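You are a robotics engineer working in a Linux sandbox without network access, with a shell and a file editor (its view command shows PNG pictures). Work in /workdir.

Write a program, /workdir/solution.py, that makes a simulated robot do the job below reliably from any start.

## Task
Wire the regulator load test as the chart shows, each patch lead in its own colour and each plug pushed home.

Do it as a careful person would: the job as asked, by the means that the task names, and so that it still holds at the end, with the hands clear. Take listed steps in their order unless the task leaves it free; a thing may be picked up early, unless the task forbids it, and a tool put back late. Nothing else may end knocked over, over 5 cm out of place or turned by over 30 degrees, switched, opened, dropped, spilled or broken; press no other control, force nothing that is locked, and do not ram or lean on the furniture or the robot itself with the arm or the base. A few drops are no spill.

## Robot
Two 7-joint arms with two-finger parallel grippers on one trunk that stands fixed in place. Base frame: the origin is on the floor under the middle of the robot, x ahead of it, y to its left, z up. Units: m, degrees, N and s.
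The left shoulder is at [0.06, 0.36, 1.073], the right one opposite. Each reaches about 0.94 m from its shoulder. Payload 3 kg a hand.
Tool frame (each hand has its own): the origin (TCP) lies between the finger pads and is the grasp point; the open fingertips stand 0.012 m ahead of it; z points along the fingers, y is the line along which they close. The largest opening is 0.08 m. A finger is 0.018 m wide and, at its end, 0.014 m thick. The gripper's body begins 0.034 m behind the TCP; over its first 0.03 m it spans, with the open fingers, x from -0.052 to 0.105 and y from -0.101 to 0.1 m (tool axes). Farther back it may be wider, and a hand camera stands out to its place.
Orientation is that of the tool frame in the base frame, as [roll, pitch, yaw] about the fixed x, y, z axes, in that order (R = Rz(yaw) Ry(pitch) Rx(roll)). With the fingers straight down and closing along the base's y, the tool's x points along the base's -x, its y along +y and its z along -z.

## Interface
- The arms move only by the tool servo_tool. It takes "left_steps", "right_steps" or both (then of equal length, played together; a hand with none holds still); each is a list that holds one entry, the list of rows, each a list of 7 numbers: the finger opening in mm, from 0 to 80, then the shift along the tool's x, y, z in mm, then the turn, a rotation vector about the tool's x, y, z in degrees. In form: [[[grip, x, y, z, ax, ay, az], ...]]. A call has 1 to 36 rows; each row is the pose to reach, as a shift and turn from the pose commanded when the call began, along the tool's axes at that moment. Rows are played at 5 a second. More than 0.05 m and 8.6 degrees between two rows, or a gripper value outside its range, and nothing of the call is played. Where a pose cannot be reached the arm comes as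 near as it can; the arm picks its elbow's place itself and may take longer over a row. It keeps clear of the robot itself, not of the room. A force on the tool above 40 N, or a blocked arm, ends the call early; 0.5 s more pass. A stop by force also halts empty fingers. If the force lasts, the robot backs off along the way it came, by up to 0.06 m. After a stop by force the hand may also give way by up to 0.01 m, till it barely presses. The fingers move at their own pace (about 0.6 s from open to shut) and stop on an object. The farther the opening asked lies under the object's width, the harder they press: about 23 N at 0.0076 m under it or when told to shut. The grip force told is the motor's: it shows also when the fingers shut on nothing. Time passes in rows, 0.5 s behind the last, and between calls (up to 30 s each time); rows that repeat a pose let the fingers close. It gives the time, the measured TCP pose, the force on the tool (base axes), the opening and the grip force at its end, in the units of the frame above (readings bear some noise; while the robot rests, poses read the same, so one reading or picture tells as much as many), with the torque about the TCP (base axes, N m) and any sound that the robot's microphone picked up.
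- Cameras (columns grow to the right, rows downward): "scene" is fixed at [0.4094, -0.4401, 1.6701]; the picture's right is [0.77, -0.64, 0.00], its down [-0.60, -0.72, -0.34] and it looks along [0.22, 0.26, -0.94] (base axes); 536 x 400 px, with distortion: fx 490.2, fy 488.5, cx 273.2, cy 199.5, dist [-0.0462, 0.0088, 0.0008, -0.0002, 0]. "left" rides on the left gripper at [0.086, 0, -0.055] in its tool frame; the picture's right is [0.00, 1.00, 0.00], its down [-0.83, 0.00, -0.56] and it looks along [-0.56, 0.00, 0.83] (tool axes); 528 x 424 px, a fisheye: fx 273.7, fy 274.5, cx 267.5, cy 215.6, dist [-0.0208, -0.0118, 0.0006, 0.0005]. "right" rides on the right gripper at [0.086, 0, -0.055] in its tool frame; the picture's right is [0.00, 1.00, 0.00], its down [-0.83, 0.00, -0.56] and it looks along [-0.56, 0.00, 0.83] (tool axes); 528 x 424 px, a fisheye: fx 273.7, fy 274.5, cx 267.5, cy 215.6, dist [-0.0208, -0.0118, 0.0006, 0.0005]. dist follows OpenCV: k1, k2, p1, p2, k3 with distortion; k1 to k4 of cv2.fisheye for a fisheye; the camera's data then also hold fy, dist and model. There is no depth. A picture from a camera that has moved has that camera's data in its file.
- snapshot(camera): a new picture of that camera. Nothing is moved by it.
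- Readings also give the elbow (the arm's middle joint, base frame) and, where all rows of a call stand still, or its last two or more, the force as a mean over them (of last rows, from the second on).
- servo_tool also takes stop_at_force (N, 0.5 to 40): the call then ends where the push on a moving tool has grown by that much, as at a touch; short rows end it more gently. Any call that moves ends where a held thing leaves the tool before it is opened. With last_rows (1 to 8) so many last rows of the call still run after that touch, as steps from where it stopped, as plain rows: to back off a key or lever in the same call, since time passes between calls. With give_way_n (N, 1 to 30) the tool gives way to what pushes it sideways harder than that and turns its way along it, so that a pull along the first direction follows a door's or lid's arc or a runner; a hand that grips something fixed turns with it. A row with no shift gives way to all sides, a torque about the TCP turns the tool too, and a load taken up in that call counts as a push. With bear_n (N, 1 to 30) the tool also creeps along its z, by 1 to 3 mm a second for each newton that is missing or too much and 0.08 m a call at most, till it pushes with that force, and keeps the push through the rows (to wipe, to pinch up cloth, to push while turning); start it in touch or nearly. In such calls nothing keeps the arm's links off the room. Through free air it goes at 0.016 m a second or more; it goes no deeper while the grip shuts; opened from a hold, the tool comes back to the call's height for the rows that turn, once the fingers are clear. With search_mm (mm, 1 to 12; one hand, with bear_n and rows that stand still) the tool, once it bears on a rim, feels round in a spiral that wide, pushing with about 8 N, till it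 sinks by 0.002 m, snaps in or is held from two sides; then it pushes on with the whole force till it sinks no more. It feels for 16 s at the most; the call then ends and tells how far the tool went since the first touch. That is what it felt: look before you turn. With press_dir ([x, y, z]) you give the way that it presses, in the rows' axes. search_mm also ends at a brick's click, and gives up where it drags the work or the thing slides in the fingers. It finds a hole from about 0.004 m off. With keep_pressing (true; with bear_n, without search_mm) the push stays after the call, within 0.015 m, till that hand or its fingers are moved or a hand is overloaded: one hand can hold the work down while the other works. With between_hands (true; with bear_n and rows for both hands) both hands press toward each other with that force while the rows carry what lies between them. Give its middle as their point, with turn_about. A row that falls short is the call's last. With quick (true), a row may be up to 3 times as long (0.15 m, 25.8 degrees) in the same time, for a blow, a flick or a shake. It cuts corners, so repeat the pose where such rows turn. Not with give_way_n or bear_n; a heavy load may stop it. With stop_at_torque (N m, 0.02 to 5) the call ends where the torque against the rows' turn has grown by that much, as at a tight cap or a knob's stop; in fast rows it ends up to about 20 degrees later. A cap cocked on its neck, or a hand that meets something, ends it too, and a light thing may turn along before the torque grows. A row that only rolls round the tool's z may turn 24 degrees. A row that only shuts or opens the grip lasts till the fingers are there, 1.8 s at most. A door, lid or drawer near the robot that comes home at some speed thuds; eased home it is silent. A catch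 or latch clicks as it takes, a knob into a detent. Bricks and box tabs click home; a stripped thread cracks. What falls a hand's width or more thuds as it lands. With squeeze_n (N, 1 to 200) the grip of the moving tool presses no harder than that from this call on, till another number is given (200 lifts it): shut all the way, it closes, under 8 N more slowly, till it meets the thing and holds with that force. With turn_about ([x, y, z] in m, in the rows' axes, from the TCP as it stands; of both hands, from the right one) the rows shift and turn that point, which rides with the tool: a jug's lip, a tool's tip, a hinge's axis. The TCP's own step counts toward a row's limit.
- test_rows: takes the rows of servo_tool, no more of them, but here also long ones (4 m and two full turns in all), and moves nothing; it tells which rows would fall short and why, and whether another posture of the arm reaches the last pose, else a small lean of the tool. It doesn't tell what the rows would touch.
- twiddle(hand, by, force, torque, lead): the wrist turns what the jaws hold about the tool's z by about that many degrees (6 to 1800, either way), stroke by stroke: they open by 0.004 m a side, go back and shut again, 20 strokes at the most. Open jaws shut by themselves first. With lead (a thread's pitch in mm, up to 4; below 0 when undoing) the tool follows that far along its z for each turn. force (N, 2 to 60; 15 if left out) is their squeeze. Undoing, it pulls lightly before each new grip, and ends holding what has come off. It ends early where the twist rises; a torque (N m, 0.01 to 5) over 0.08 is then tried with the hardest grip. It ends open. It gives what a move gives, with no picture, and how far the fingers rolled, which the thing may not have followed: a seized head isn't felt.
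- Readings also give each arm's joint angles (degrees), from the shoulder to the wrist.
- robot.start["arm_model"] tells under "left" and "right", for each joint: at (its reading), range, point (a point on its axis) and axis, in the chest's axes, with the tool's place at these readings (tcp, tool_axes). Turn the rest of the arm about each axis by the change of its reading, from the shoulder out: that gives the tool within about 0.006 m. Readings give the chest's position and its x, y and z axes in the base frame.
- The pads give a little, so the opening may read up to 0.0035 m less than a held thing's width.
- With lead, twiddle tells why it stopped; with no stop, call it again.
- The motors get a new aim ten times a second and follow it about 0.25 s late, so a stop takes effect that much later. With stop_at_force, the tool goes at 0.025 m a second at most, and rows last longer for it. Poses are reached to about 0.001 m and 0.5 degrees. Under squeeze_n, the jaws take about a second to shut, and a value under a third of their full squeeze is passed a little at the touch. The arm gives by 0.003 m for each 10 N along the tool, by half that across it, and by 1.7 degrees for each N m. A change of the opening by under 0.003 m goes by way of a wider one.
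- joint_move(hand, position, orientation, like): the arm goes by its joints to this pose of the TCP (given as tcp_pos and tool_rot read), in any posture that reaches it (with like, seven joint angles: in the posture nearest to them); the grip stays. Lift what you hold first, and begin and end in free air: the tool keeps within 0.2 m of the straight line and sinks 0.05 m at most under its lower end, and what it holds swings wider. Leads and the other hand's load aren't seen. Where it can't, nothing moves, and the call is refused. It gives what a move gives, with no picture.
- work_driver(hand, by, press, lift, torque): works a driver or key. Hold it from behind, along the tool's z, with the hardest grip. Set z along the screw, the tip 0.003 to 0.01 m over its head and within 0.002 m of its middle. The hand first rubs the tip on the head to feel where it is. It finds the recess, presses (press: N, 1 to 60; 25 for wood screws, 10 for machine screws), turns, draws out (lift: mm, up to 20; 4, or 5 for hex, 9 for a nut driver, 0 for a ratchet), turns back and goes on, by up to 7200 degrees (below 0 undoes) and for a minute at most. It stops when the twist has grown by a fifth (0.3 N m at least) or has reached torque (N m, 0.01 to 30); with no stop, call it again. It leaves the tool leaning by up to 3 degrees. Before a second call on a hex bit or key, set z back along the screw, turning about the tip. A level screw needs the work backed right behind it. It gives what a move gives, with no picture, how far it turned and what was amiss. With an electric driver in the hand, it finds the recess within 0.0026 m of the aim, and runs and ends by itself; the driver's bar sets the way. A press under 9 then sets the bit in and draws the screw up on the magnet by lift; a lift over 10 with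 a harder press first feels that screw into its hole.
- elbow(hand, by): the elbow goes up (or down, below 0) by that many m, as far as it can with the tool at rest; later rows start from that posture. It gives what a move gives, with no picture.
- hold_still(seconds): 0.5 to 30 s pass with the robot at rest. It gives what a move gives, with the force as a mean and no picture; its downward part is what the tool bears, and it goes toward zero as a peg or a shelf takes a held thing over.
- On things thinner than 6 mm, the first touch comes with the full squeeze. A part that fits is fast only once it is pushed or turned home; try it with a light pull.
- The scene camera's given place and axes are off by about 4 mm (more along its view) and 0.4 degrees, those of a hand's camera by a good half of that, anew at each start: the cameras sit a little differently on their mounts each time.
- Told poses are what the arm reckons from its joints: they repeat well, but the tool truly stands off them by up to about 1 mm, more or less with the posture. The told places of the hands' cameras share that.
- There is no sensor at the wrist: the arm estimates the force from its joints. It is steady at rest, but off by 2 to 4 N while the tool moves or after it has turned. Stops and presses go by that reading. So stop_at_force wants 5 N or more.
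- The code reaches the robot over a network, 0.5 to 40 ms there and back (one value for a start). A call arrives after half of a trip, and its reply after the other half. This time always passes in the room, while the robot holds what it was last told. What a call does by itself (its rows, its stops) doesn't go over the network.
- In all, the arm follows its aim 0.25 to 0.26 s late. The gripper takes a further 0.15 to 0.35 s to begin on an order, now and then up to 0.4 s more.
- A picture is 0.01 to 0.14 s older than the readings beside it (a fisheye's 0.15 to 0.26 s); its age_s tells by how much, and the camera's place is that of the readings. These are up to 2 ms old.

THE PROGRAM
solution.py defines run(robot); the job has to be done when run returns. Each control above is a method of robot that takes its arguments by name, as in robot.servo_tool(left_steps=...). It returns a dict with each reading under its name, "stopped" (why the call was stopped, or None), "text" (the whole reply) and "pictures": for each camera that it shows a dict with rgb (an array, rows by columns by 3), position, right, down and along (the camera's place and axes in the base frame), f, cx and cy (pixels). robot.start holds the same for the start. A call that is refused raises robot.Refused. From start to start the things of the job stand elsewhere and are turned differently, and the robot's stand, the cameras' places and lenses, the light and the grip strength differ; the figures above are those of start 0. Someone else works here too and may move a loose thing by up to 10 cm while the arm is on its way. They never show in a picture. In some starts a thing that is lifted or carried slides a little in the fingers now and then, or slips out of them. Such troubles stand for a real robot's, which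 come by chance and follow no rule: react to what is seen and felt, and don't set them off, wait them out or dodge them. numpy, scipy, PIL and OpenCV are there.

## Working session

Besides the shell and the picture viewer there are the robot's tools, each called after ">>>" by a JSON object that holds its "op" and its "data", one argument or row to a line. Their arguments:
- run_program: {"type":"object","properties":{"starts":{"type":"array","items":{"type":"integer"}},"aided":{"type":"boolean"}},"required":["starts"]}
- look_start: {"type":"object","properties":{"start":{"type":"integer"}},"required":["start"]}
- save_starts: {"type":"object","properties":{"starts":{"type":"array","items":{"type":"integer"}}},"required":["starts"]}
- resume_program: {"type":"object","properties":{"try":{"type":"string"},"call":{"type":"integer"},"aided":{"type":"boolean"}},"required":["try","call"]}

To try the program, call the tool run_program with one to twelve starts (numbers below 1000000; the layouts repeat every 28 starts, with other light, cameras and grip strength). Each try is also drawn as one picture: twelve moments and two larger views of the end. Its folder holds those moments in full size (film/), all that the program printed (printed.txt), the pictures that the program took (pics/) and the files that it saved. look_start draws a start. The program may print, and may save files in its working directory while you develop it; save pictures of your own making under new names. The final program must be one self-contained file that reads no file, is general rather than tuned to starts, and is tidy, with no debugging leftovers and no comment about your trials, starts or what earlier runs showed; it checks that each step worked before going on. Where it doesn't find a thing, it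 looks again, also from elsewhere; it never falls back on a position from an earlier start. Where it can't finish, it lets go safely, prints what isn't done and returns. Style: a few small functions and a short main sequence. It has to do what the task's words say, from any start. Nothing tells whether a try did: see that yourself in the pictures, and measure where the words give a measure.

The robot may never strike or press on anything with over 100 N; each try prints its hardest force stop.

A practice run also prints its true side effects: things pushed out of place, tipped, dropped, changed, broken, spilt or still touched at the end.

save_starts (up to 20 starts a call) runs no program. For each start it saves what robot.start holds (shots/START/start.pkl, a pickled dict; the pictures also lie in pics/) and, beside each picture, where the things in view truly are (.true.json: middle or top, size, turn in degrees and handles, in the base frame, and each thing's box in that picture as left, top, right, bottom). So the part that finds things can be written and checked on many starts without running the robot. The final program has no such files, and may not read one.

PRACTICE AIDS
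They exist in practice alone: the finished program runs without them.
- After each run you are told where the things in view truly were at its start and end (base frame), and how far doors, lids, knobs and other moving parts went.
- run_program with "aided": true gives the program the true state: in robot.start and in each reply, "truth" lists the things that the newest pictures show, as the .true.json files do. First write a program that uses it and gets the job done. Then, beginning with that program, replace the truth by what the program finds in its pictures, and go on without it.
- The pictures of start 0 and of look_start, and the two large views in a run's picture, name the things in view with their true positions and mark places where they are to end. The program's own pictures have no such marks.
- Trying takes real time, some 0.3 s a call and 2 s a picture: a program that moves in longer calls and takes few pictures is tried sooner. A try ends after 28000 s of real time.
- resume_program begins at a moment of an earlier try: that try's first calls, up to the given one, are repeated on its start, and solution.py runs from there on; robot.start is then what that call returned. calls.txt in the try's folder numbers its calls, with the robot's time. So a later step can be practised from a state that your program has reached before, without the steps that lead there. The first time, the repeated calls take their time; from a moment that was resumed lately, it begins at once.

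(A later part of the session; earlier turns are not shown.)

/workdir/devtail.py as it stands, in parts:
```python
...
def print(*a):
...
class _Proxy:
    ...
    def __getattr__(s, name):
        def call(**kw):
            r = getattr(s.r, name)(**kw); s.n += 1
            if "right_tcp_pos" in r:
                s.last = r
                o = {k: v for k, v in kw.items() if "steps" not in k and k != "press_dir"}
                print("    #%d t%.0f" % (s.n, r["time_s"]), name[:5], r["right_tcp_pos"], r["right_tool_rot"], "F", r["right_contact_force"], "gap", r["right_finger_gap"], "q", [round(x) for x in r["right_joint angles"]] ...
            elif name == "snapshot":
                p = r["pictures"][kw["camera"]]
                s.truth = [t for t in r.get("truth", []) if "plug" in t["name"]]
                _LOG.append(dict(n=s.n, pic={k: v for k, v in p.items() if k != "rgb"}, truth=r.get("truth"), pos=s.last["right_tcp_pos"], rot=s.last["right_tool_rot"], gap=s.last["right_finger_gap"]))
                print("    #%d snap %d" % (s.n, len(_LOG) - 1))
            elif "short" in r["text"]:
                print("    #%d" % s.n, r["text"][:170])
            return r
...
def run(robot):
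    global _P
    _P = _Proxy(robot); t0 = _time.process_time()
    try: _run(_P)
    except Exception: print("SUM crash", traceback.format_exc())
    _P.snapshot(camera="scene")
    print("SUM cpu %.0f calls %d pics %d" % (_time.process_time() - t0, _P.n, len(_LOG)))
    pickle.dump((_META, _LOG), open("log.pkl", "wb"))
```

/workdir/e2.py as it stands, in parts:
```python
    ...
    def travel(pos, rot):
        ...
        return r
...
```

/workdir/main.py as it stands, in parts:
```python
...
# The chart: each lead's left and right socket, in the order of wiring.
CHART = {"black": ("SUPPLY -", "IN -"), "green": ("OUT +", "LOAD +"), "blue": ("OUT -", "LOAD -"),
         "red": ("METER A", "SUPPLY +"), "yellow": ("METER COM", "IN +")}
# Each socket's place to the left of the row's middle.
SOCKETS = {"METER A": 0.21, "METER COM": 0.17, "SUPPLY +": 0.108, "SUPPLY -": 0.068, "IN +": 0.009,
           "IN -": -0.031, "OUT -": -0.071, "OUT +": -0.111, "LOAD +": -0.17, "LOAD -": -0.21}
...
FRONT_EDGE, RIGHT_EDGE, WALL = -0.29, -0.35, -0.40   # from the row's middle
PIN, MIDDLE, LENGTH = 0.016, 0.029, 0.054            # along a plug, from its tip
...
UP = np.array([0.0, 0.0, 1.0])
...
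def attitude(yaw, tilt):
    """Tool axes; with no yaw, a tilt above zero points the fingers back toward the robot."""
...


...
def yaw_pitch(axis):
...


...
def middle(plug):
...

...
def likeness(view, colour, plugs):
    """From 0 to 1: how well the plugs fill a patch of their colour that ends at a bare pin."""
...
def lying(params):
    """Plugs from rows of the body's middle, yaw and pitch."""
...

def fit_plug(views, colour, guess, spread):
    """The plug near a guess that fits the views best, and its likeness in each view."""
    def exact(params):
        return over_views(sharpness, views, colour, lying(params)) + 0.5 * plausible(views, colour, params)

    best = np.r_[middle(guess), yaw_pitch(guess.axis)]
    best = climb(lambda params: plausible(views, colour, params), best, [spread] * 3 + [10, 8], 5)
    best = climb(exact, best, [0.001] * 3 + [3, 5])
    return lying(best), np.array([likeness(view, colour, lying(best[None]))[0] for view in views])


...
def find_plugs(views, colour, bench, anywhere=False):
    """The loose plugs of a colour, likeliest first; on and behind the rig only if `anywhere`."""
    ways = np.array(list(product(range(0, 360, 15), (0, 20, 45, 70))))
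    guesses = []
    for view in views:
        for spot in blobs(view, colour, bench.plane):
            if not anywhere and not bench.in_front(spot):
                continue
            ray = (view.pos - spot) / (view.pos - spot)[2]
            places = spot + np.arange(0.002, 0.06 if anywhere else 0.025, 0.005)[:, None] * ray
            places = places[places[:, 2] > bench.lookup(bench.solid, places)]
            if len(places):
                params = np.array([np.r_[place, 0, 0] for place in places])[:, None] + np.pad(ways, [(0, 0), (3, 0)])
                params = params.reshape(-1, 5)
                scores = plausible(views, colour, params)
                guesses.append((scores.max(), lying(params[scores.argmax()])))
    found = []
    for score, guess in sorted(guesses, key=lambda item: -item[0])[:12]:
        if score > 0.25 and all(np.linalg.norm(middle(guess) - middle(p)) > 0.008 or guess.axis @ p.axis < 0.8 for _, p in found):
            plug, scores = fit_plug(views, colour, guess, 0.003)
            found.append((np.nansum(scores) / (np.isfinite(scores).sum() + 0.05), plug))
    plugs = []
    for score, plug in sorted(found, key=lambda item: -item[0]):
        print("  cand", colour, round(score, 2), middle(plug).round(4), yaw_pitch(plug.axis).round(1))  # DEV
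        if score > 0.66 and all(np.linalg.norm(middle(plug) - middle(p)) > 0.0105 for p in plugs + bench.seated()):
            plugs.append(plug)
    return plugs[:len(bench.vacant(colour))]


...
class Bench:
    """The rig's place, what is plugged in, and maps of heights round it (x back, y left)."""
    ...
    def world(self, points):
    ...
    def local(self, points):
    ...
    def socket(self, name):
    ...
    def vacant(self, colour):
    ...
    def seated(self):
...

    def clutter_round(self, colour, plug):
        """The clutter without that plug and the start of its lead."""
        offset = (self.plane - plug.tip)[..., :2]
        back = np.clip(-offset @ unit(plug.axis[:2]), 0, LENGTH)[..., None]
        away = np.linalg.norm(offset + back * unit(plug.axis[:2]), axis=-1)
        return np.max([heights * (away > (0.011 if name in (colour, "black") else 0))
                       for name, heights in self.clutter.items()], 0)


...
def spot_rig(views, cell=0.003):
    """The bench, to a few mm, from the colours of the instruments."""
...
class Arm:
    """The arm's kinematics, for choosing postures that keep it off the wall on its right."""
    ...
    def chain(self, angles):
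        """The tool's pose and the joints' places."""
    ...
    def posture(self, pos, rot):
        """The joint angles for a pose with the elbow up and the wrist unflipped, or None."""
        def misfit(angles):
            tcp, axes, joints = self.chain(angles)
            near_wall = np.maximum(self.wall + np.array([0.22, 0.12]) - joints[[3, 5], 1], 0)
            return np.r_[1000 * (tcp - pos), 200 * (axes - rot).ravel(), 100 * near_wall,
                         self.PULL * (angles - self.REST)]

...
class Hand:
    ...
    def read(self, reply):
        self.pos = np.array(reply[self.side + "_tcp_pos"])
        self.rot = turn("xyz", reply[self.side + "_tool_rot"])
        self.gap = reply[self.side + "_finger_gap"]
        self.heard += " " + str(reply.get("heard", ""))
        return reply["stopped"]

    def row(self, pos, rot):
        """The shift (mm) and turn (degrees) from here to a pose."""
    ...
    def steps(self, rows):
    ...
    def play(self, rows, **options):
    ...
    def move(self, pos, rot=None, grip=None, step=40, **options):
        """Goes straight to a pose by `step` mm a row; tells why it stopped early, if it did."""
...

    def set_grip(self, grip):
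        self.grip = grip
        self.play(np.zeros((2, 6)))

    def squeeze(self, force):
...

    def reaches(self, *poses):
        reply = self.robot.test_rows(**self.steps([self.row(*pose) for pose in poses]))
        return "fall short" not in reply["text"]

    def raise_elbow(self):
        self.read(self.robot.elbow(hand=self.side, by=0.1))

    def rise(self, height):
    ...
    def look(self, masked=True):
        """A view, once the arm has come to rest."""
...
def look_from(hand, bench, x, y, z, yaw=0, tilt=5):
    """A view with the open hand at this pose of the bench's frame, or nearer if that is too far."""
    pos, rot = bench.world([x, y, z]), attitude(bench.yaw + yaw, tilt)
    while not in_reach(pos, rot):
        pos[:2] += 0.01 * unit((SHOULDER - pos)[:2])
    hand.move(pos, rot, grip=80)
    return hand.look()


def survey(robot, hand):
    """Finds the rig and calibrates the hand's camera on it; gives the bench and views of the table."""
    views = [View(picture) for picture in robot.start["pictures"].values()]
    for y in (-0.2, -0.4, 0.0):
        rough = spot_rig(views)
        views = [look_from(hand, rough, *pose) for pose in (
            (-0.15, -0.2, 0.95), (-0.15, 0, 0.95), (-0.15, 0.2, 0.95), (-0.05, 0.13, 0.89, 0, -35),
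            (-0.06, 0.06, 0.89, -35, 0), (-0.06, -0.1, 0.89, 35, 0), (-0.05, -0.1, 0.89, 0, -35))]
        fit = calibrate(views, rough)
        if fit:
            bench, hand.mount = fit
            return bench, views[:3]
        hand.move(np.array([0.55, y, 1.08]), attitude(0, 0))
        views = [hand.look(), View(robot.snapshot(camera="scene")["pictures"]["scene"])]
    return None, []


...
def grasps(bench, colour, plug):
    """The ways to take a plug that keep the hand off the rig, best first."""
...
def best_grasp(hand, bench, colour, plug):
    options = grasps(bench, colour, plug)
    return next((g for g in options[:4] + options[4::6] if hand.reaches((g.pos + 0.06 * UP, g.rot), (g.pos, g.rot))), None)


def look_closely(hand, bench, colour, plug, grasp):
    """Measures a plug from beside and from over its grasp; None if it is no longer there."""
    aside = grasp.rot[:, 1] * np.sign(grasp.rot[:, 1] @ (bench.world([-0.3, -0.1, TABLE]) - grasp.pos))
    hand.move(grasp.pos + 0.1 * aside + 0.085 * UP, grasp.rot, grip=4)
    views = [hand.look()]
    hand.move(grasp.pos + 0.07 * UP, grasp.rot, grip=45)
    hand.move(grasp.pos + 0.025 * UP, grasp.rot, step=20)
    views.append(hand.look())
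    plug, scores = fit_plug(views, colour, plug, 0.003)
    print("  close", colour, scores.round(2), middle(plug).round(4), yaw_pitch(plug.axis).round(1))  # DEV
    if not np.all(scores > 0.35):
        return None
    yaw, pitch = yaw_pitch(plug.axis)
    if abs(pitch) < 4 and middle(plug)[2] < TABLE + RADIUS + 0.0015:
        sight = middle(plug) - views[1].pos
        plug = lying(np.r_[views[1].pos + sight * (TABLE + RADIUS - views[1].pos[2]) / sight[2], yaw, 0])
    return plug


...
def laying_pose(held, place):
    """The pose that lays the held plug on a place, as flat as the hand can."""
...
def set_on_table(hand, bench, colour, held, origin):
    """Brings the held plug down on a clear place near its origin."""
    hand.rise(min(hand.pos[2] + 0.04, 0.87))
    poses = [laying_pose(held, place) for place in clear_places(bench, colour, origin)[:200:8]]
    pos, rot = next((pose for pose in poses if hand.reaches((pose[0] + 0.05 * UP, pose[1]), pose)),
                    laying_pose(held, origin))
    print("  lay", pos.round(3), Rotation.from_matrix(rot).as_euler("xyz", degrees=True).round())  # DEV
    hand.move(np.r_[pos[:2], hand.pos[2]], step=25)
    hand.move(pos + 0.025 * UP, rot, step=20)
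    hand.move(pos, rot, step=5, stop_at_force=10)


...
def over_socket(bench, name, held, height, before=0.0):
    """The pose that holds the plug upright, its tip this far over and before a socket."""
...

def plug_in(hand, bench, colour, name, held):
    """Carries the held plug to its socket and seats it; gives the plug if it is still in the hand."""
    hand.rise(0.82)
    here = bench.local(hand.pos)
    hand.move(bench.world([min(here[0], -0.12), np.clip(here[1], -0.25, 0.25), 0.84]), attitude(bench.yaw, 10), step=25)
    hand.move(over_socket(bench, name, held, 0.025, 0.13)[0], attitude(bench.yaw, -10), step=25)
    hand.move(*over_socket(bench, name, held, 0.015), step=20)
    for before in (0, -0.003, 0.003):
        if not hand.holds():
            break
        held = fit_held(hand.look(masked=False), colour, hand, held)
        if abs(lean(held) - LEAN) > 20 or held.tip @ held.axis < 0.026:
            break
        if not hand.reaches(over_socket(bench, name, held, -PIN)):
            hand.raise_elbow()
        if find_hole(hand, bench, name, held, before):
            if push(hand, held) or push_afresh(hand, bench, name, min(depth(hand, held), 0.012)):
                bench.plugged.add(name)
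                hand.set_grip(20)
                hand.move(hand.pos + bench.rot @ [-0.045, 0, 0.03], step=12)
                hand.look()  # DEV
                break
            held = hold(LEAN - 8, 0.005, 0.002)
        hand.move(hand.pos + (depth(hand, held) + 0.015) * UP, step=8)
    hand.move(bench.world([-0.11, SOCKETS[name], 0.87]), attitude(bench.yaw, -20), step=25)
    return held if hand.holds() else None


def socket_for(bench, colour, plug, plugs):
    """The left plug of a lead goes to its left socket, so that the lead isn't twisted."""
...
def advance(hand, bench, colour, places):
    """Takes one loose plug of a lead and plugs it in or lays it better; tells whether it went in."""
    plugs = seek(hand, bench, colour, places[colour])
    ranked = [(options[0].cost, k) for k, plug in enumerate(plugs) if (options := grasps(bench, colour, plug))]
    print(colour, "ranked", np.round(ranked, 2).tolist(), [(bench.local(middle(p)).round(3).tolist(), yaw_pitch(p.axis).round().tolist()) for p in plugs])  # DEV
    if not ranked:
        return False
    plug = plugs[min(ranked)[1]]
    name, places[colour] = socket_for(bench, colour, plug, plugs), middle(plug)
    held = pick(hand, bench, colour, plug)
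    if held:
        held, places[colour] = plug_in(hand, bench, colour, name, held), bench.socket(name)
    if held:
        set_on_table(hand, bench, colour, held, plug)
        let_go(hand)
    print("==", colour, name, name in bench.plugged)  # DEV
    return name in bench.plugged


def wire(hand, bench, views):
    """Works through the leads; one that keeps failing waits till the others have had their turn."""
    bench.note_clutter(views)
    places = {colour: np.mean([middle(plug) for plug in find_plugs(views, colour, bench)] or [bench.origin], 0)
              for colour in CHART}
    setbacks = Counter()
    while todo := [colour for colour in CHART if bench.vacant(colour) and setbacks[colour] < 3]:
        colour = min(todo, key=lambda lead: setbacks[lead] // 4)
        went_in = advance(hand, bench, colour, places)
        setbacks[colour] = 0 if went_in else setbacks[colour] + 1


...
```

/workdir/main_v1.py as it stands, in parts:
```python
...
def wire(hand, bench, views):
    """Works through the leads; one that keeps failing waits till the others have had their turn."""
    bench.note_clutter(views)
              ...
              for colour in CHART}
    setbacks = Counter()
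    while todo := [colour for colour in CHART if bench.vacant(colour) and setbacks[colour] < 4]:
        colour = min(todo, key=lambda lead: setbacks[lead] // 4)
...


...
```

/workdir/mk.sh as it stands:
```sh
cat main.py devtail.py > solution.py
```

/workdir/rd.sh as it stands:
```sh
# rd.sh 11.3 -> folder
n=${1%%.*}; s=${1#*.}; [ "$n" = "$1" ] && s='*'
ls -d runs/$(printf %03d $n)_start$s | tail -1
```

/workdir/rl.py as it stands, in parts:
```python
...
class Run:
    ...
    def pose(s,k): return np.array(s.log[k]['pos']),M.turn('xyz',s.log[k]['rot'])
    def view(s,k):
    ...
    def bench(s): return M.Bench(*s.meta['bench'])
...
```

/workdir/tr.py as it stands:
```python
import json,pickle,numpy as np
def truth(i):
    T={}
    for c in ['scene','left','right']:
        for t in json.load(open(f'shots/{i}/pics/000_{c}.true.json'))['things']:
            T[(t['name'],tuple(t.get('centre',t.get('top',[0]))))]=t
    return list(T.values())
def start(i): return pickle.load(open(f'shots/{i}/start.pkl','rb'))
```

```bash
cd /workdir && cp main.py main_v2.py && python3 - <<'EOF'
s=open('main.py').read()
def rep(a,b,n=1):
    global s
    assert s.count(a)>=1,a
    s=s.replace(a,b)
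rep('''CHART = {"black": ("SUPPLY -", "IN -"), "green": ("OUT +", "LOAD +"), "blue": ("OUT -", "LOAD -"),
         "red": ("METER A", "SUPPLY +"), "yellow": ("METER COM", "IN +")}''',
'''CHART = {"black": ("SUPPLY -", "IN -"), "yellow": ("METER COM", "IN +"), "red": ("METER A", "SUPPLY +"),
         "blue": ("OUT -", "LOAD -"), "green": ("OUT +", "LOAD +")}''')
# find_plugs
rep('''            plug, scores = fit_plug(views, colour, guess, 0.003)
            found.append((np.nansum(scores) / (np.isfinite(scores).sum() + 0.05), plug))
''','''            found.append(fit_plug(views, colour, guess))
''')
rep('''def fit_plug(views, colour, guess, spread):
    """The plug near a guess that fits the views best, and its likeness in each view."""''',
'''def fit_plug(views, colour, guess):
    """The best fit to the views near a guess: its score (0 unless all views show it) and the plug."""''')
rep("[spread] * 3 + [10, 8], 5)","[0.003] * 3 + [10, 8], 5)")
rep('''    return lying(best), np.array([likeness(view, colour, lying(best[None]))[0] for view in views])
''','''    scores = [measure(view, colour, lying(best[None])) for view in views for measure in (likeness, sharpness)]
    return np.nan_to_num(np.mean(scores)), lying(best)
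''')
rep("if score > 0.66 and all(np.linalg.norm(middle(plug) - middle(p)) > 0.0105 for p in plugs + bench.seated()):",
    "if score > 0.56 and all(np.linalg.norm(middle(plug) - middle(p)) > 0.0105 for p in plugs + bench.seated()):")
rep('''    plug, scores = fit_plug(views, colour, plug, 0.003)
    print("  close", colour, scores.round(2), middle(plug).round(4), yaw_pitch(plug.axis).round(1))  # DEV
    if not np.all(scores > 0.35):''','''    score, plug = fit_plug(views, colour, plug)
    print("  close", colour, round(score, 2), middle(plug).round(4), yaw_pitch(plug.axis).round(1))  # DEV
    if score < 0.5:''')
# hand
rep('''        self.gap = reply[self.side + "_finger_gap"]
''','''        self.gap, self.angles = reply[self.side + "_finger_gap"], np.array(reply[self.side + "_joint angles"])
''')
rep('''    def set_grip(self, grip):
        self.grip = grip
        self.play(np.zeros((2, 6)))
''','''    def travel(self, pos, rot):
        """Goes to a pose by the joints, in legs short enough to keep near the straight line."""
        goal = self.arm.posture(pos, rot)
        if goal is None:
            return self.move(pos, rot, step=25)
        halfway, (bulge, half_turned, _) = (self.pos + pos) / 2, self.arm.chain((self.angles + goal) / 2)
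        if np.linalg.norm(bulge - halfway) > 0.01 and np.linalg.norm(self.row(pos, rot)) > 40:
            if self.reaches(halfway, half_turned) and (stopped := self.travel(halfway, half_turned)):
                return stopped
        angles = Rotation.from_matrix(rot).as_euler("xyz", degrees=True)
        try:
            return self.read(self.robot.joint_move(hand=self.side, position=pos.tolist(), orientation=angles.tolist(),
                                                   like=goal.tolist()))
        except self.robot.Refused:
            return self.move(pos, rot, step=25)

    def set_grip(self, grip):
        if grip != self.grip:
            self.grip = grip
            self.play(np.zeros((2, 6)))
''')
rep('''    def reaches(self, *poses):
        reply = self.robot.test_rows(**self.steps([self.row(*pose) for pose in poses]))
        return "fall short" not in reply["text"]

    def raise_elbow(self):
        self.read(self.robot.elbow(hand=self.side, by=0.1))
''','''    def reaches(self, pos, rot):
        return self.arm.posture(pos, rot) is not None
''')
rep('''    hand.move(pos, rot, grip=80)
    return hand.look()''','''    hand.travel(pos, rot)
    hand.set_grip(80)
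    return hand.look()''')
rep('''        rough = spot_rig(views)
''','''        rough = spot_rig(views)
        hand.arm.wall = rough.origin[1] + WALL
''')
rep("        hand.move(np.array([0.55, y, 1.08]), attitude(0, 0))","        hand.travel(np.array([0.55, y, 1.08]), attitude(0, 0))")
rep('''    options = grasps(bench, colour, plug)
    return next((g for g in options[:4] + options[4::6] if hand.reaches((g.pos + 0.06 * UP, g.rot), (g.pos, g.rot))), None)
''','''    options = grasps(bench, colour, plug)
    return next((g for g in options[:4] + options[4::3] if hand.reaches(g.pos - 0.005 * UP, g.rot)), None)
''')
rep('''    hand.move(grasp.pos + 0.1 * aside + 0.085 * UP, grasp.rot, grip=4)
    views = [hand.look()]
    hand.move(grasp.pos + 0.07 * UP, grasp.rot, grip=45)
    hand.move(grasp.pos + 0.025 * UP, grasp.rot, step=20)
''','''    hand.set_grip(4)
    hand.travel(grasp.pos + 0.1 * aside + 0.085 * UP, grasp.rot)
    views = [hand.look()]
    hand.travel(grasp.pos + 0.07 * UP, grasp.rot)
    hand.move(grasp.pos + 0.025 * UP, grasp.rot, grip=45, step=10)
''')
rep('''    pos, rot = next((pose for pose in poses if hand.reaches((pose[0] + 0.05 * UP, pose[1]), pose)),
                    laying_pose(held, origin))
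''','''    pos, rot = next(((pos, rot) for pos, rot in poses if hand.reaches(pos - 0.005 * UP, rot)), laying_pose(held, origin))
''')
rep('''    hand.move(np.r_[pos[:2], hand.pos[2]], step=25)
    hand.move(pos + 0.025 * UP, rot, step=20)
''','''    hand.travel(np.r_[pos[:2], hand.pos[2]], hand.rot)
    hand.travel(pos + 0.025 * UP, rot)
''')
rep('''def plug_in(hand, bench, colour, name, held):
    """Carries the held plug to its socket and seats it; gives the plug if it is still in the hand."""
    hand.rise(0.82)
    here = bench.local(hand.pos)
    hand.move(bench.world([min(here[0], -0.12), np.clip(here[1], -0.25, 0.25), 0.84]), attitude(bench.yaw, 10), step=25)
    hand.move(over_socket(bench, name, held, 0.025, 0.13)[0], attitude(bench.yaw, -10), step=25)
    hand.move(*over_socket(bench, name, held, 0.015), step=20)
''','''def carry(hand, bench, colour, name, held):
    """Brings the held plug over its socket. A free lead goes over the others and lands on a clear strip."""
    hand.rise(0.82)
    x, y, _ = np.clip(bench.local(hand.pos), [-0.2, -0.25, 0], [-0.12, 0.25, 0])
    stops = [(x, y, 0.85)]
    if len(bench.vacant(colour)) == 2:
        strip = bench.clear_strip(colour, name)
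        stops = [(-0.2, y, 1.03), (-0.2, strip, 1.03), (-0.2, strip, 0.89)]
    for stop in stops:
        hand.travel(bench.world(stop), attitude(bench.yaw, 10))
    hand.travel(over_socket(bench, name, held, 0.035, 0.12)[0], attitude(bench.yaw, -15))
    hand.travel(*over_socket(bench, name, held, 0.018))


def plug_in(hand, bench, colour, name, held):
    """Carries the held plug to its socket and seats it; gives the plug if it is still in the hand."""
    carry(hand, bench, colour, name, held)
''')
rep('''        if not hand.reaches(over_socket(bench, name, held, -PIN)):
            hand.raise_elbow()
''','')
rep('''                hand.move(hand.pos + bench.rot @ [-0.045, 0, 0.03], step=12)
''','''                hand.move(hand.pos + bench.rot @ [-0.03, 0, 0.02], attitude(bench.yaw, -32), step=12)
''')
rep("    hand.move(bench.world([-0.11, SOCKETS[name], 0.87]), attitude(bench.yaw, -20), step=25)","    hand.travel(bench.world([-0.11, SOCKETS[name], 0.87]), attitude(bench.yaw, -20))")
rep('''    def clutter_round(self, colour, plug):''','''    def clear_strip(self, colour, name):
        """The y near that socket, and toward the lead's other one, where the fewest other leads lie."""
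        others = sum(heights > 0 for lead, heights in self.clutter.items() if lead != colour)
        lying_at = self.y[(others > 0) & (np.abs(self.x + 0.13) < 0.08)]
        between = np.mean([SOCKETS[end] for end in CHART[colour]])
        return min(np.clip(SOCKETS[name] + np.arange(-0.1, 0.11, 0.01), -0.2, 0.2),
                   key=lambda y: np.exp(-((lying_at - y) / 0.03) ** 2).sum() + 500 * abs(y - between))

    def clutter_round(self, colour, plug):''')
rep('''    ranked = [(options[0].cost, k) for k, plug in enumerate(plugs) if (options := grasps(bench, colour, plug))]
''','''    ranked = [(grasp.cost + 2 * abs(SOCKETS[socket_for(bench, colour, plug, plugs)]), k)
              for k, plug in enumerate(plugs) if (grasp := best_grasp(hand, bench, colour, plug))]
''')
rep("setbacks[colour] < 3]","setbacks[colour] < 4]")
rep("setbacks[lead] // 4","setbacks[lead] // 3")
open('main.py','w').write(s)
s=open('devtail.py').read()
rep('''            r = getattr(s.r, name)(**kw); s.n += 1
''','''            try: r = getattr(s.r, name)(**kw); s.n += 1
            except s.Refused as e:
                print("  REFUSED", name, str(e)[:200]); raise
''')
rep('''    print("SUM cpu %.0f calls %d pics %d" % (_time.process_time() - t0, _P.n, len(_LOG)))''','''    print("SUM cpu %.0f calls %d pics %d" % (_time.process_time() - t0, _P.n, len(_LOG)), " ".join(l.split()[1][:3] + ("+" if "True" in l else "-") for l in open("log.txt") if l.startswith("==")))''')
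open('devtail.py','w').write(s)
EOF
python3 - <<'EOF'
import main as M, numpy as np
from tr import *
S=start(0); A=M.Arm(S['arm_model']['right'],S['chest position'])
for X in (0.664,0.764):
  for Y in (-0.18,-0.28):
    b=M.Bench(X,Y,0); A.wall=Y-0.4; bad=[]
    for p in [(-0.15,-0.2,0.95,0,5),(-0.15,0,0.95,0,5),(-0.15,0.2,0.95,0,5),(-0.05,0.13,0.89,0,-35),(-0.06,0.06,0.89,-35,0),(-0.06,-0.1,0.89,35,0),(-0.05,-0.1,0.89,0,-35)]+[(x,y,z,0,t) for y in (-0.25,-0.21,-0.1,0.21,0.25) for x,z,t in ((-0.2,1.03,10),(-0.2,0.89,10),(-0.12,0.85,10),(-0.13,0.86,-15),(-0.11,0.87,-20),(-0.13,0.94,5),(-0.04,0.83,-32))]:
        if A.posture(b.world(p[:3]),M.attitude(*p[3:])) is None: bad.append(p)
    print(X,Y,bad)
EOF
sh mk.sh
```

```text
0.664 -0.18 [(-0.2, -0.25, 0.89, 0, 10), (-0.04, -0.25, 0.83, 0, -32)]
0.664 -0.28 [(-0.04, -0.25, 0.83, 0, -32)]
0.764 -0.18 [(-0.04, -0.25, 0.83, 0, -32)]
0.764 -0.28 []
```

```bash
cd /workdir && sed -i 's/100 \* near_wall/30 * near_wall/; s/np.array(\[0.22, 0.12\])/np.array([0.22, 0.13])/' main.py && sh mk.sh && python3 -c "import solution"
```

```text
(no output)
```

>>> {"op": "run_program", "data": {
  "starts": [1,2,5,8,10,19],
  "aided": true
}}

```text
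start 1: the program ran to its end; ended at 811 s after 574 calls; force stops 1, the hardest at 40 N; side effects: none; picture: runs/013_start1/film.png
truly, at the start (base frame, m): yellow patch lead middle [0.562, 0.053, 0.753]; yellow patch plug middle [0.472, 0.091, 0.756], turned -100.0 degrees; yellow patch plug middle [0.465, 0.048, 0.756], turned -100.0 degrees; green patch lead middle [0.603, -0.082, 0.753]; green patch plug middle [0.535, -0.041, 0.756], turned -104.0 degrees; green patch plug middle [0.524, -0.084, 0.756], turned -104.0 degrees; black patch lead middle [0.604, -0.253, 0.755]; black patch plug middle [0.544, -0.267, 0.756], turned -101.0 degrees; black patch plug middle [0.535, -0.31, 0.756], turned -101.0 degrees; red patch lead middle [0.546, -0.316, 0.753]; red patch plug middle [0.474, -0.251, 0.756], turned -119.0 degrees; red patch plug middle [0.452, -0.29, 0.756], turned -119.0 degrees; blue patch lead middle [0.592, -0.413, 0.767]; blue patch plug middle [0.522, -0.37, 0.756], turned -113.0 degrees; blue patch plug middle [0.505, -0.411, 0.756], turned -113.0 degrees; logic analyser middle [0.54, 0.23, 0.758], turned 7.0 degrees
truly, at the end (base frame, m): yellow patch lead middle [0.673, -0.096, 0.817]; yellow patch plug middle [0.664, -0.01, 0.799], turned 179.0 degrees; yellow patch plug middle [0.664, -0.171, 0.8], turned -89.0 degrees; green patch lead middle [0.679, -0.335, 0.839]; green patch plug middle [0.664, -0.291, 0.799], turned -90.0 degrees; green patch plug middle [0.664, -0.35, 0.8], turned -92.0 degrees; black patch lead middle [0.701, -0.132, 0.841]; black patch plug middle [0.664, -0.112, 0.799], turned -91.0 degrees; black patch plug middle [0.664, -0.211, 0.799], turned -90.0 degrees; red patch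 lead middle [0.664, 0.004, 0.822]; red patch plug middle [0.664, 0.03, 0.799], turned -90.0 degrees; red patch plug middle [0.664, -0.072, 0.802], turned 116.0 degrees; blue patch lead middle [0.66, -0.295, 0.817]; blue patch plug middle [0.664, -0.251, 0.8], turned -91.0 degrees; blue patch plug middle [0.664, -0.39, 0.799], turned -43.0 degrees; brown kit box inner wall middle [0.437, 0.43, 0.751], turned to 0.0 degrees (shut 90.0, open 0.0)
truly, parts that move: brown kit box inner wall turns from 90 (shut) to 0 (open) degrees: 0 at the start, 0 to 0 on the way, 0 at the end
SUM cpu 50 calls 574 pics 79 bla+ bla+ yel+ yel+ red+ red- red+ blu+ blu+ gre+ gre+

start 2: the program ran to its end; ended at 849 s after 628 calls; force stops 1, the hardest at 40 N; side effects: none; picture: runs/013_start2/film.png
truly, at the start (base frame, m): yellow patch lead middle [0.605, -0.115, 0.753]; yellow patch plug middle [0.545, -0.139, 0.756], turned -91.0 degrees; yellow patch plug middle [0.544, -0.183, 0.756], turned -91.0 degrees; green patch lead middle [0.573, -0.209, 0.755]; green patch plug middle [0.543, -0.233, 0.756], turned -86.0 degrees; green patch plug middle [0.546, -0.277, 0.756], turned -86.0 degrees; black patch lead middle [0.547, -0.288, 0.753]; black patch plug middle [0.457, -0.269, 0.756], turned -99.0 degrees; black patch plug middle [0.45, -0.313, 0.756], turned -99.0 degrees; red patch lead middle [0.543, -0.389, 0.753]; red patch plug middle [0.449, -0.364, 0.756], turned -92.0 degrees; red patch plug middle [0.448, -0.408, 0.756], turned -92.0 degrees; blue patch lead middle [0.572, -0.476, 0.753]; blue patch plug middle [0.483, -0.516, 0.756], turned -53.0 degrees; blue patch plug middle [0.51, -0.551, 0.756], turned -53.0 degrees;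 logic analyser middle [0.54, 0.13, 0.758], turned 7.0 degrees
truly, at the end (base frame, m): yellow patch lead middle [0.658, -0.17, 0.82]; yellow patch plug middle [0.664, -0.11, 0.799], turned -90.0 degrees; yellow patch plug middle [0.664, -0.271, 0.799], turned -44.0 degrees; green patch lead middle [0.594, -0.401, 0.787]; green patch plug middle [0.664, -0.391, 0.8], turned -75.0 degrees; green patch plug middle [0.54, -0.411, 0.756], turned -79.0 degrees; black patch lead middle [0.702, -0.245, 0.87]; black patch plug middle [0.664, -0.212, 0.799], turned -90.0 degrees; black patch plug middle [0.664, -0.311, 0.799], turned -90.0 degrees; red patch lead middle [0.651, -0.128, 0.817]; red patch plug middle [0.664, -0.07, 0.799], turned 135.0 degrees; red patch plug middle [0.664, -0.172, 0.8], turned -88.0 degrees; blue patch lead middle [0.702, -0.411, 0.832]; blue patch plug middle [0.664, -0.351, 0.799], turned -90.0 degrees; blue patch plug middle [0.664, -0.49, 0.799], turned 45.0 degrees; brown kit box left front ear middle [0.481, 0.441, 0.751], turned to -0.0 degrees (shut 90.0, open 0.0)
truly, parts that move: brown kit box left front ear turns from 90 (shut) to 0 (open) degrees: -0 at the start, -0 to -0 on the way, -0 at the end
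Not done: the green lead isn't plugged into LOAD +.
SUM cpu 57 calls 628 pics 88 bla+ bla+ yel+ yel+ red+ red+ blu+ blu+ gre+ gre- gre- gre- gre-

start 5: the program ran to its end; ended at 877 s after 648 calls; force stops 2, the hardest at 248 N; side effects: none; picture: runs/013_start5/film.png
truly, at the start (base frame, m): yellow patch lead middle [0.614, 0.003, 0.756]; yellow patch plug middle [0.573, 0.022, 0.756], turned -96.0 degrees; yellow patch plug middle [0.568, -0.022, 0.756], turned -96.0 degrees; green patch lead middle [0.618, -0.113, 0.757]; green patch plug middle [0.573, -0.109, 0.756], turned -82.0 degrees; green patch plug middle [0.58, -0.153, 0.756], turned -82.0 degrees; black patch lead middle [0.558, -0.249, 0.754]; black patch plug middle [0.475, -0.196, 0.756], turned -110.0 degrees; black patch plug middle [0.463, -0.238, 0.756], turned -109.0 degrees; red patch lead middle [0.564, -0.299, 0.754]; red patch plug middle [0.474, -0.295, 0.756], turned -78.0 degrees; red patch plug middle [0.466, -0.324, 0.756], turned -84.0 degrees; blue patch lead middle [0.555, -0.51, 0.753]; blue patch plug middle [0.492, -0.435, 0.756], turned -127.0 degrees; blue patch plug middle [0.466, -0.471, 0.756], turned -127.0 degrees; fuse pack middle [0.66, 0.175, 0.758], turned -4.0 degrees
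truly, at the end (base frame, m): yellow patch lead middle [0.668, -0.272, 0.814]; yellow patch plug middle [0.678, -0.39, 0.794], turned -80.0 degrees; yellow patch plug middle [0.664, -0.221, 0.802], turned -92.0 degrees; green patch lead middle [0.524, -0.337, 0.768]; green patch plug middle [0.55, -0.341, 0.757], turned -80.0 degrees; green patch plug middle [0.533, -0.377, 0.759], turned -40.0 degrees; black patch lead middle [0.708, -0.207, 0.865]; black patch plug middle [0.664, -0.162, 0.799], turned -135.0 degrees; black patch plug middle [0.664, -0.261, 0.799], turned -90.0 degrees; red patch lead middle [0.527, -0.254, 0.754]; red patch plug middle [0.46, -0.313, 0.756], turned 120.0 degrees; red patch plug middle [0.471, -0.33, 0.759], turned 152.0 degrees; blue patch lead middle [0.703, -0.362, 0.834]; blue patch plug middle [0.664, -0.301, 0.799], turned -90.0 degrees; blue patch plug middle [0.664, -0.44, 0.799], turned 45.0 degrees; brown kit box left front ear middle [0.481, 0.491, 0.751], turned to -0.0 degrees (shut 90.0, open 0.0)
truly, parts that move: brown kit box left front ear turns from 90 (shut) to 0 (open) degrees: -0 at the start, -0 to -0 on the way, -0 at the end
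Not done: the red lead isn't plugged into METER A.
Not done: the red lead isn't plugged into SUPPLY +.
Not done: the green lead isn't plugged into LOAD +.
SUM cpu 93 calls 648 pics 104 bla+ bla- yel+ yel- yel- yel+ red- red- red- blu+ blu+ gre+ gre- bla+ red- gre-

start 8: the program ran to its end; ended at 611 s after 480 calls; force stops 4, the hardest at 63 N; side effects: lt yellow lead is still touched; picture: runs/013_start8/film.png
truly, at the start (base frame, m): yellow patch lead middle [0.743, 0.104, 0.753]; yellow patch plug middle [0.651, 0.134, 0.756], turned -96.0 degrees; yellow patch plug middle [0.646, 0.09, 0.756], turned -96.0 degrees; green patch lead middle [0.662, -0.123, 0.753]; green patch plug middle [0.592, -0.058, 0.756], turned -124.0 degrees; green patch plug middle [0.567, -0.095, 0.756], turned -124.0 degrees; black patch lead middle [0.684, -0.19, 0.753]; black patch plug middle [0.611, -0.138, 0.756], turned -94.0 degrees; black patch plug middle [0.608, -0.182, 0.756], turned -94.0 degrees; red patch lead middle [0.643, -0.208, 0.756]; red patch plug middle [0.545, -0.23, 0.756], turned -56.0 degrees; red patch plug middle [0.57, -0.266, 0.756], turned -56.0 degrees; blue patch lead middle [0.626, -0.453, 0.753]; blue patch plug middle [0.547, -0.397, 0.756], turned -112.0 degrees; blue patch plug middle [0.53, -0.438, 0.756], turned -112.0 degrees; logic analyser middle [0.64, 0.23, 0.758], turned 7.0 degrees
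truly, at the end (base frame, m): yellow patch lead middle [0.598, -0.127, 0.882]; yellow patch plug middle [0.59, -0.141, 0.784], turned -69.0 degrees; yellow patch plug middle [0.616, -0.116, 0.827], turned 46.0 degrees; green patch lead middle [0.665, -0.05, 0.753]; green patch plug middle [0.664, 0.075, 0.756], turned -176.0 degrees; green patch plug middle [0.546, -0.082, 0.757], turned -92.0 degrees; black patch lead middle [0.767, -0.189, 0.838]; black patch plug middle [0.764, -0.112, 0.799], turned -135.0 degrees; black patch plug middle [0.764, -0.211, 0.799], turned -91.0 degrees; red patch lead middle [0.796, -0.019, 0.852]; red patch plug middle [0.764, 0.03, 0.799], turned -180.0 degrees; red patch plug middle [0.764, -0.072, 0.799], turned -89.0 degrees; blue patch lead middle [0.807, -0.32, 0.861]; blue patch plug middle [0.764, -0.251, 0.799], turned -90.0 degrees; blue patch plug middle [0.764, -0.39, 0.799], turned -45.0 degrees; brown kit box inner wall middle [0.537, 0.43, 0.751], turned to 0.0 degrees (shut 90.0, open 0.0)
truly, parts that move: brown kit box inner wall turns from 90 (shut) to 0 (open) degrees: 0 at the start, 0 to 0 on the way, 0 at the end
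Not done: the green lead isn't plugged into OUT +.
Not done: the green lead isn't plugged into LOAD +.
SUM cpu 60 calls 480 pics 79 bla+ bla+ yel+ yel+ red+ red- red+ blu+ blu+ gre- gre- gre- gre-

start 10: the program ran to its end; ended at 849 s after 630 calls; force stops 4, the hardest at 52 N; side effects: none; picture: runs/013_start10/film.png
truly, at the start (base frame, m): yellow patch lead middle [0.646, -0.041, 0.753]; yellow patch plug middle [0.568, 0.018, 0.756], turned -114.0 degrees; yellow patch plug middle [0.55, -0.023, 0.756], turned -114.0 degrees; green patch lead middle [0.693, -0.142, 0.755]; green patch plug middle [0.629, -0.068, 0.756], turned -113.0 degrees; green patch plug middle [0.612, -0.107, 0.756], turned -114.0 degrees; black patch lead middle [0.702, -0.184, 0.754]; black patch plug middle [0.636, -0.16, 0.756], turned -102.0 degrees; black patch plug middle [0.627, -0.203, 0.756], turned -102.0 degrees; red patch lead middle [0.699, -0.29, 0.753]; red patch plug middle [0.632, -0.274, 0.756], turned -109.0 degrees; red patch plug middle [0.618, -0.315, 0.756], turned -109.0 degrees; blue patch lead middle [0.692, -0.465, 0.774]; blue patch plug middle [0.682, -0.445, 0.756], turned -127.0 degrees; blue patch plug middle [0.655, -0.48, 0.756], turned -127.0 degrees; logic analyser middle [0.64, 0.23, 0.758], turned 7.0 degrees
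truly, at the end (base frame, m): yellow patch lead middle [0.763, -0.073, 0.82]; yellow patch plug middle [0.764, -0.171, 0.799], turned -134.0 degrees; yellow patch plug middle [0.764, -0.01, 0.799], turned -45.0 degrees; green patch lead middle [0.762, -0.349, 0.818]; green patch plug middle [0.764, -0.291, 0.799], turned 135.0 degrees; green patch plug middle [0.764, -0.35, 0.799], turned -91.0 degrees; black patch lead middle [0.775, -0.139, 0.849]; black patch plug middle [0.764, -0.112, 0.799], turned -45.0 degrees; black patch plug middle [0.764, -0.211, 0.799], turned -90.0 degrees; red patch lead middle [0.784, -0.033, 0.825]; red patch plug middle [0.764, 0.03, 0.799], turned 89.0 degrees; red patch plug middle [0.764, -0.072, 0.799], turned -92.0 degrees; blue patch lead middle [0.611, -0.319, 0.759]; blue patch plug middle [0.682, -0.267, 0.756], turned -127.0 degrees; blue patch plug middle [0.586, -0.399, 0.756], turned -111.0 degrees; brown kit box inner wall middle [0.537, 0.43, 0.751], turned to 0.0 degrees (shut 90.0, open 0.0)
truly, parts that move: brown kit box inner wall turns from 90 (shut) to 0 (open) degrees: 0 at the start, 0 to 0 on the way, 0 at the end
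Not done: the blue lead isn't plugged into OUT -.
Not done: the blue lead isn't plugged into LOAD -.
SUM cpu 81 calls 630 pics 93 bla+ yel- yel- yel+ yel+ red+ red+ blu- blu- blu- gre+ gre+ bla+ blu-

start 19: the program ran to its end; ended at 766 s after 574 calls; force stops 0; side effects: none; picture: runs/013_start19/film.png
truly, at the start (base frame, m): yellow patch lead middle [0.674, 0.06, 0.753]; yellow patch plug middle [0.585, 0.021, 0.756], turned -53.0 degrees; yellow patch plug middle [0.611, -0.014, 0.756], turned -53.0 degrees; green patch lead middle [0.715, -0.087, 0.759]; green patch plug middle [0.668, -0.092, 0.756], turned -112.0 degrees; green patch plug middle [0.651, -0.133, 0.756], turned -112.0 degrees; black patch lead middle [0.628, -0.15, 0.753]; black patch plug middle [0.533, -0.12, 0.756], turned -74.0 degrees; black patch plug middle [0.545, -0.162, 0.756], turned -74.0 degrees; red patch lead middle [0.626, -0.255, 0.753]; red patch plug middle [0.531, -0.235, 0.756], turned -89.0 degrees; red patch plug middle [0.532, -0.279, 0.756], turned -89.0 degrees; blue patch lead middle [0.703, -0.48, 0.753]; blue patch plug middle [0.617, -0.434, 0.756], turned -106.0 degrees; blue patch plug middle [0.606, -0.476, 0.756], turned -106.0 degrees; logic analyser middle [0.64, 0.23, 0.758], turned 7.0 degrees
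truly, at the end (base frame, m): yellow patch lead middle [0.772, -0.09, 0.828]; yellow patch plug middle [0.764, -0.01, 0.799], turned 180.0 degrees; yellow patch plug middle [0.764, -0.171, 0.799], turned -89.0 degrees; green patch lead middle [0.768, -0.277, 0.849]; green patch plug middle [0.764, -0.291, 0.799], turned -91.0 degrees; green patch plug middle [0.764, -0.35, 0.799], turned -90.0 degrees; black patch lead middle [0.777, -0.182, 0.827]; black patch plug middle [0.764, -0.112, 0.799], turned -135.0 degrees; black patch plug middle [0.764, -0.211, 0.799], turned -91.0 degrees; red patch lead middle [0.752, -0.05, 0.845]; red patch plug middle [0.764, 0.03, 0.799], turned -91.0 degrees; red patch plug middle [0.764, -0.072, 0.799], turned 180.0 degrees; blue patch lead middle [0.805, -0.32, 0.865]; blue patch plug middle [0.764, -0.251, 0.799], turned -90.0 degrees; blue patch plug middle [0.764, -0.39, 0.799], turned -45.0 degrees; brown kit box inner wall middle [0.537, 0.43, 0.751], turned to 0.0 degrees (shut 90.0, open 0.0)
truly, parts that move: brown kit box inner wall turns from 90 (shut) to 0 (open) degrees: 0 at the start, 0 to 0 on the way, 0 at the end
SUM cpu 56 calls 574 pics 78 bla+ bla+ yel+ yel+ red- red+ red+ blu+ blu+ gre+ gre+
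```

```bash
cd /workdir; cat > st.sh <<'EOF'
# st.sh RUN : stops and sounds with the call before
d=$(sh rd.sh $1)
awk '/ snap [0-9]/{s=$3} /^    #/ && (/N on|left the tool|thud|pop|block|short|above/ || (/stopped/ && !/stop_at_force|search_mm/)) || /REFUSED/ {print "  ["s"]" p; print "*["s"]" $0} /^    #.* t[0-9]/{p=$0}' $d/log.txt | sed "s/{'hand': 'right', //; s/'orientation.*}//; s/np.float64//g; s/\(\.[0-9][0-9][0-9]\)[0-9]*/\1/g; s/,//g; s/  */ /g" | cut -c1-${2:-240}
EOF
for s in 1 2 5 8 10 19; do echo "--- $s"; sh st.sh 13.$s; done
```

```text
--- 1
 [35] #244 t324 servo [0.654 0.030 0.81] [179.5 40.8 179.5] F [0.5 -0.9 -0.1] gap 0.020 q [71 54 -40 108 -15 -3 68] 
*[35] #245 t325 servo [0.656 0.031 0.803] [-179.9 38.4 179.8] F [0.0 0.5 -0.3] gap 0.020 q [67 53 -37 106 -16 0 66] stopped in row 2 (right hand): the force on the tool passed its limit at 40 N (the reading 
 [69] #520 t746 servo [0.655 -0.349 0.811] [179.8 41.1 179.6] F [1.5 1.7 0.0] gap 0.011 q [8 37 -8 135 -5 -33 9] {'bear_n': 6 'search_mm': 5} stopped in row 2 (right hand): it sank and bears again or is held from two sides; the com 
*[69] #521 t748 servo [0.655 -0.349 0.806] [180.0 41.0 179.7] F [-4.4 -1.0 11.4] gap 0.011 q [5 38 -4 134 -1 -33 4] {'stop_at_force': 26} snap ['right hand out of reach approached as far as the arm can: row 5 (row 5: joint 6 at its end (1 i
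--- 2
 [47] #322 t394 servo [0.655 -0.351 0.815] [-179.9 40.8 179.8] F [0.6 0.8 2.7] gap 0.011 q [7 36 -7 135 -3 -32 7] {'stop_at_force': 9} 
*[47] #323 t396 servo [0.655 -0.351 0.808] [179.9 41.1 179.7] F [-2.5 2.0 13.7] gap 0.011 q [6 37 -6 135 -2 -33 6] {'stop_at_force': 26} snap ['right hand out of reach approached as far as the arm can: row 7 (row 7: joint 6 at its end (1 is
 [59] #414 t512 servo [0.655 -0.391 0.812] [-180.0 41.4 -179.8] F [2.3 0.0 2.4] gap 0.011 q [-4 37 -1 135 -7 -33 3] {'stop_at_force': 9} 
*[59] #415 t513 servo [0.656 -0.391 0.806] [179.8 41.3 -179.8] F [-2.8 2.1 12.3] gap 0.011 q [-10 38 6 134 -2 -33 -5] {'stop_at_force': 26} snap ['right hand out of reach approached as far as the arm can: row 6 (row 6: joint 6 at its end (1
 [74] #538 t726 servo [0.641 -0.451 0.808] [-179.7 41.3 -179.8] F [-0.6 -1.0 -0.9] gap 0.020 q [-19 37 6 136 -12 -33 -4] 
*[74] #539 t728 servo [0.649 -0.450 0.803] [180.0 36.1 179.9] F [-2.9 0.1 2.5] gap 0.020 q [-19 36 7 133 -11 -25 -3] stopped in row 2 (right hand): the force on the tool passed its limit at 40 N (the reading 
 [74] #545 t735 joint [0.532 -0.390 0.940] [-179.9 -4.7 -179.9] F [-0.2 -0.8 -2.7] gap 0.001 q [-10 1 6 138 -1 46 -3] 'position': [0.532 -0.390 0.94] 
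*[74] #546 t737 servo [0.532 -0.390 0.940] [-179.9 -5.1 -179.9] F [0.3 -1.3 -0.3] gap 0.08 q [-10 1 6 138 -1 46 -3] thud 
 [81] #604 t824 joint [0.532 -0.390 0.940] [179.9 -4.9 179.9] F [0.6 -0.6 -3.0] gap 0.022 q [-6 1 2 138 0 46 -3] 'position': [0.532 -0.390 0.94] 
*[81] #605 t825 servo [0.533 -0.390 0.940] [179.9 -4.9 180.0] F [-0.6 -0.4 -2.0] gap 0.08 q [-6 1 2 138 0 46 -3] thud 
--- 5
 [31] #185 t267 servo [0.647 -0.063 0.815] [179.5 40.1 179.4] F [-1.0 -0.9 -0.8] gap 0.020 q [67 48 -40 121 -7 -13 54] 
*[31] #186 t268 servo [0.654 -0.061 0.803] [-179.7 35.2 179.7] F [0.2 -0.5 -0.7] gap 0.023 q [60 46 -34 118 -10 -7 52] stopped in row 2 (right hand): the force on the tool passed its limit at 40 N (the reading 
 [44] #293 t426 hold_ [0.631 -0.064 0.811] [-179.5 30.4 179.7] F [0.3 -6.2 -10.7] gap 0.020 q [59 41 -30 122 -4 -2 43] {'seconds': 0.6} 
*[44] #295 t428 joint [0.586 -0.073 0.821] [-179.3 23.7 177.6] F [0.0 2.0 -8.1] gap 0.020 q [57 32 -27 128 -13 4 50] 'position': [0.552 -0.060 0.87] pop stopped (right hand): the force on the tool passed its limit at 248 N (the readings are
 [73] #483 t665 servo [0.654 -0.341 0.815] [-179.7 41.2 179.8] F [-1.4 -0.7 3.4] gap 0.011 q [10 36 -8 135 -2 -32 8] {'stop_at_force': 9} 
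*[73] #484 t666 servo [0.654 -0.341 0.810] [-179.6 41.4 179.8] F [-1.7 0.9 8.9] gap 0.011 q [10 37 -8 135 -2 -33 7] {'stop_at_force': 26} ['right hand out of reach approached as far as the arm can: row 5 (row 5: joint 6 at its end (1 is at 
 [101] #637 t864 servo [0.615 -0.350 0.829] [-179.8 -0.1 175.6] F [-0.9 0.6 -1.9] gap 0.002 q [-3 24 4 126 -4 30 8] 
*[101] #638 t866 joint [0.506 -0.372 0.828] [-179.8 -0.2 175.6] F [-0.7 -0.8 -0.2] gap 0.002 q [-6 12 4 147 -3 21 5] 'position': [0.506 -0.372 0.829] pop 
--- 8
 [36] #250 t317 joint [0.663 -0.082 0.866] [179.8 20.8 179.8] F [27.4 -12.7 -9.6] gap 0.020 q [36 31 -12 115 -12 16 38] 'position': [0.653 -0.072 0.87] 
*[36] #251 t318 joint [0.669 -0.101 0.882] [-179.1 14.8 178.5] F [23.4 1.3 -13.1] gap 0.019 q [29 29 -5 112 -10 27 35] 'position': [0.648 -0.107 0.903] stopped (right hand): the force on the tool passed its limit at 58 N (the readings are f
 [37] #253 t328 hold_ [0.676 -0.101 0.880] [-179.1 15.7 178.2] F [5.6 -0.8 -4.6] gap 0.026 q [29 30 -6 111 -11 26 35] {'seconds': 0.6} 
*[37] #255 t329 joint [0.676 -0.080 0.889] [-179.0 6.4 178.8] F [18.7 -13.1 -12.3] gap 0.026 q [24 32 1 102 -6 40 31] 'position': [0.633 -0.013 0.94] stopped (right hand): the force on the tool passed its limit at 53 N (the readings are fro
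 [38] #256 t330 hold_ [0.676 -0.081 0.889] [-179.2 6.2 178.2] F [16.6 -12.6 -13.2] gap 0.026 q [24 32 1 102 -6 41 31] {'seconds': 0.6} 
*[38] #258 t335 joint [0.674 -0.116 0.901] [-179.0 5.4 177.1] F [26.2 17.8 -20.3] gap 0.026 q [21 28 1 106 -6 41 29] 'position': [0.649 -0.186 0.929] stopped (right hand): the force on the tool passed its limit at 63 N (the readings are fro
 [39] #259 t336 hold_ [0.674 -0.117 0.901] [-178.9 5.0 177.4] F [23.7 16.9 -20.4] gap 0.025 q [21 29 1 106 -6 42 29] {'seconds': 0.6} 
*[39] #261 t337 joint [0.672 -0.132 0.907] [-179.0 4.9 177.1] F [-2.5 -6.1 -0.3] gap 0.025 q [20 28 1 106 -6 42 28] 'position': [0.648 -0.264 0.935] pop pop stopped (right hand): the force on the tool passed its limit at 45 N (the readings 
--- 10
 [57] #375 t488 servo [0.650 -0.474 0.771] [-179.6 30.2 144.0] F [-0.7 0.6 -2.2] gap 0.021 q [20 43 -29 128 -5 -12 44] {'stop_at_force': 8} stopped in row 6 (right hand): the force on the tool changed by as much as was asked; the 
*[57] #376 t489 servo [0.651 -0.474 0.798] [-179.9 30.2 144.0] F [0.3 1.0 -1.7] gap 0.021 q [21 39 -30 130 -6 -10 43] stopped in row 3 (right hand): the force on the tool passed its limit at 40 N (the reading 
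 [59] #386 t503 servo [0.634 -0.308 0.940] [-180.0 -5.0 -179.9] F [0.3 -0.8 -0.6] gap 0.003 q [0 16 5 116 -1 52 6] 
*[59] #387 t505 servo [0.618 -0.453 0.888] [-177.2 -7.9 150.1] F [0.1 4.5 1.6] gap 0.003 q [-6 21 -4 117 2 50 19] stopped in row 9 (right hand): the force on the tool passed its limit at 45 N (the reading 
 [63] #402 t523 servo [0.634 -0.308 0.940] [-180.0 -4.9 -180.0] F [1.2 -1.3 -0.2] gap 0.003 q [1 16 5 116 -1 52 6] 
*[63] #403 t526 servo [0.617 -0.454 0.886] [-176.6 -7.6 148.2] F [0.4 4.4 1.5] gap 0.003 q [-5 22 -5 117 2 50 21] stopped in row 9 (right hand): the force on the tool passed its limit at 52 N (the reading 
 [90] #610 t824 servo [0.759 -0.249 0.806] [179.9 31.7 -179.8] F [-0.2 -0.5 -0.7] gap 0.02 q [18 44 -10 109 -5 -4 18] 
*[90] #611 t824 servo [0.761 -0.249 0.803] [179.9 31.8 -179.9] F [0.1 -1.4 0.3] gap 0.02 q [18 45 -10 109 -5 -4 18] stopped in row 1 (right hand): the force on the tool passed its limit at 40 N (the reading 
--- 19
```

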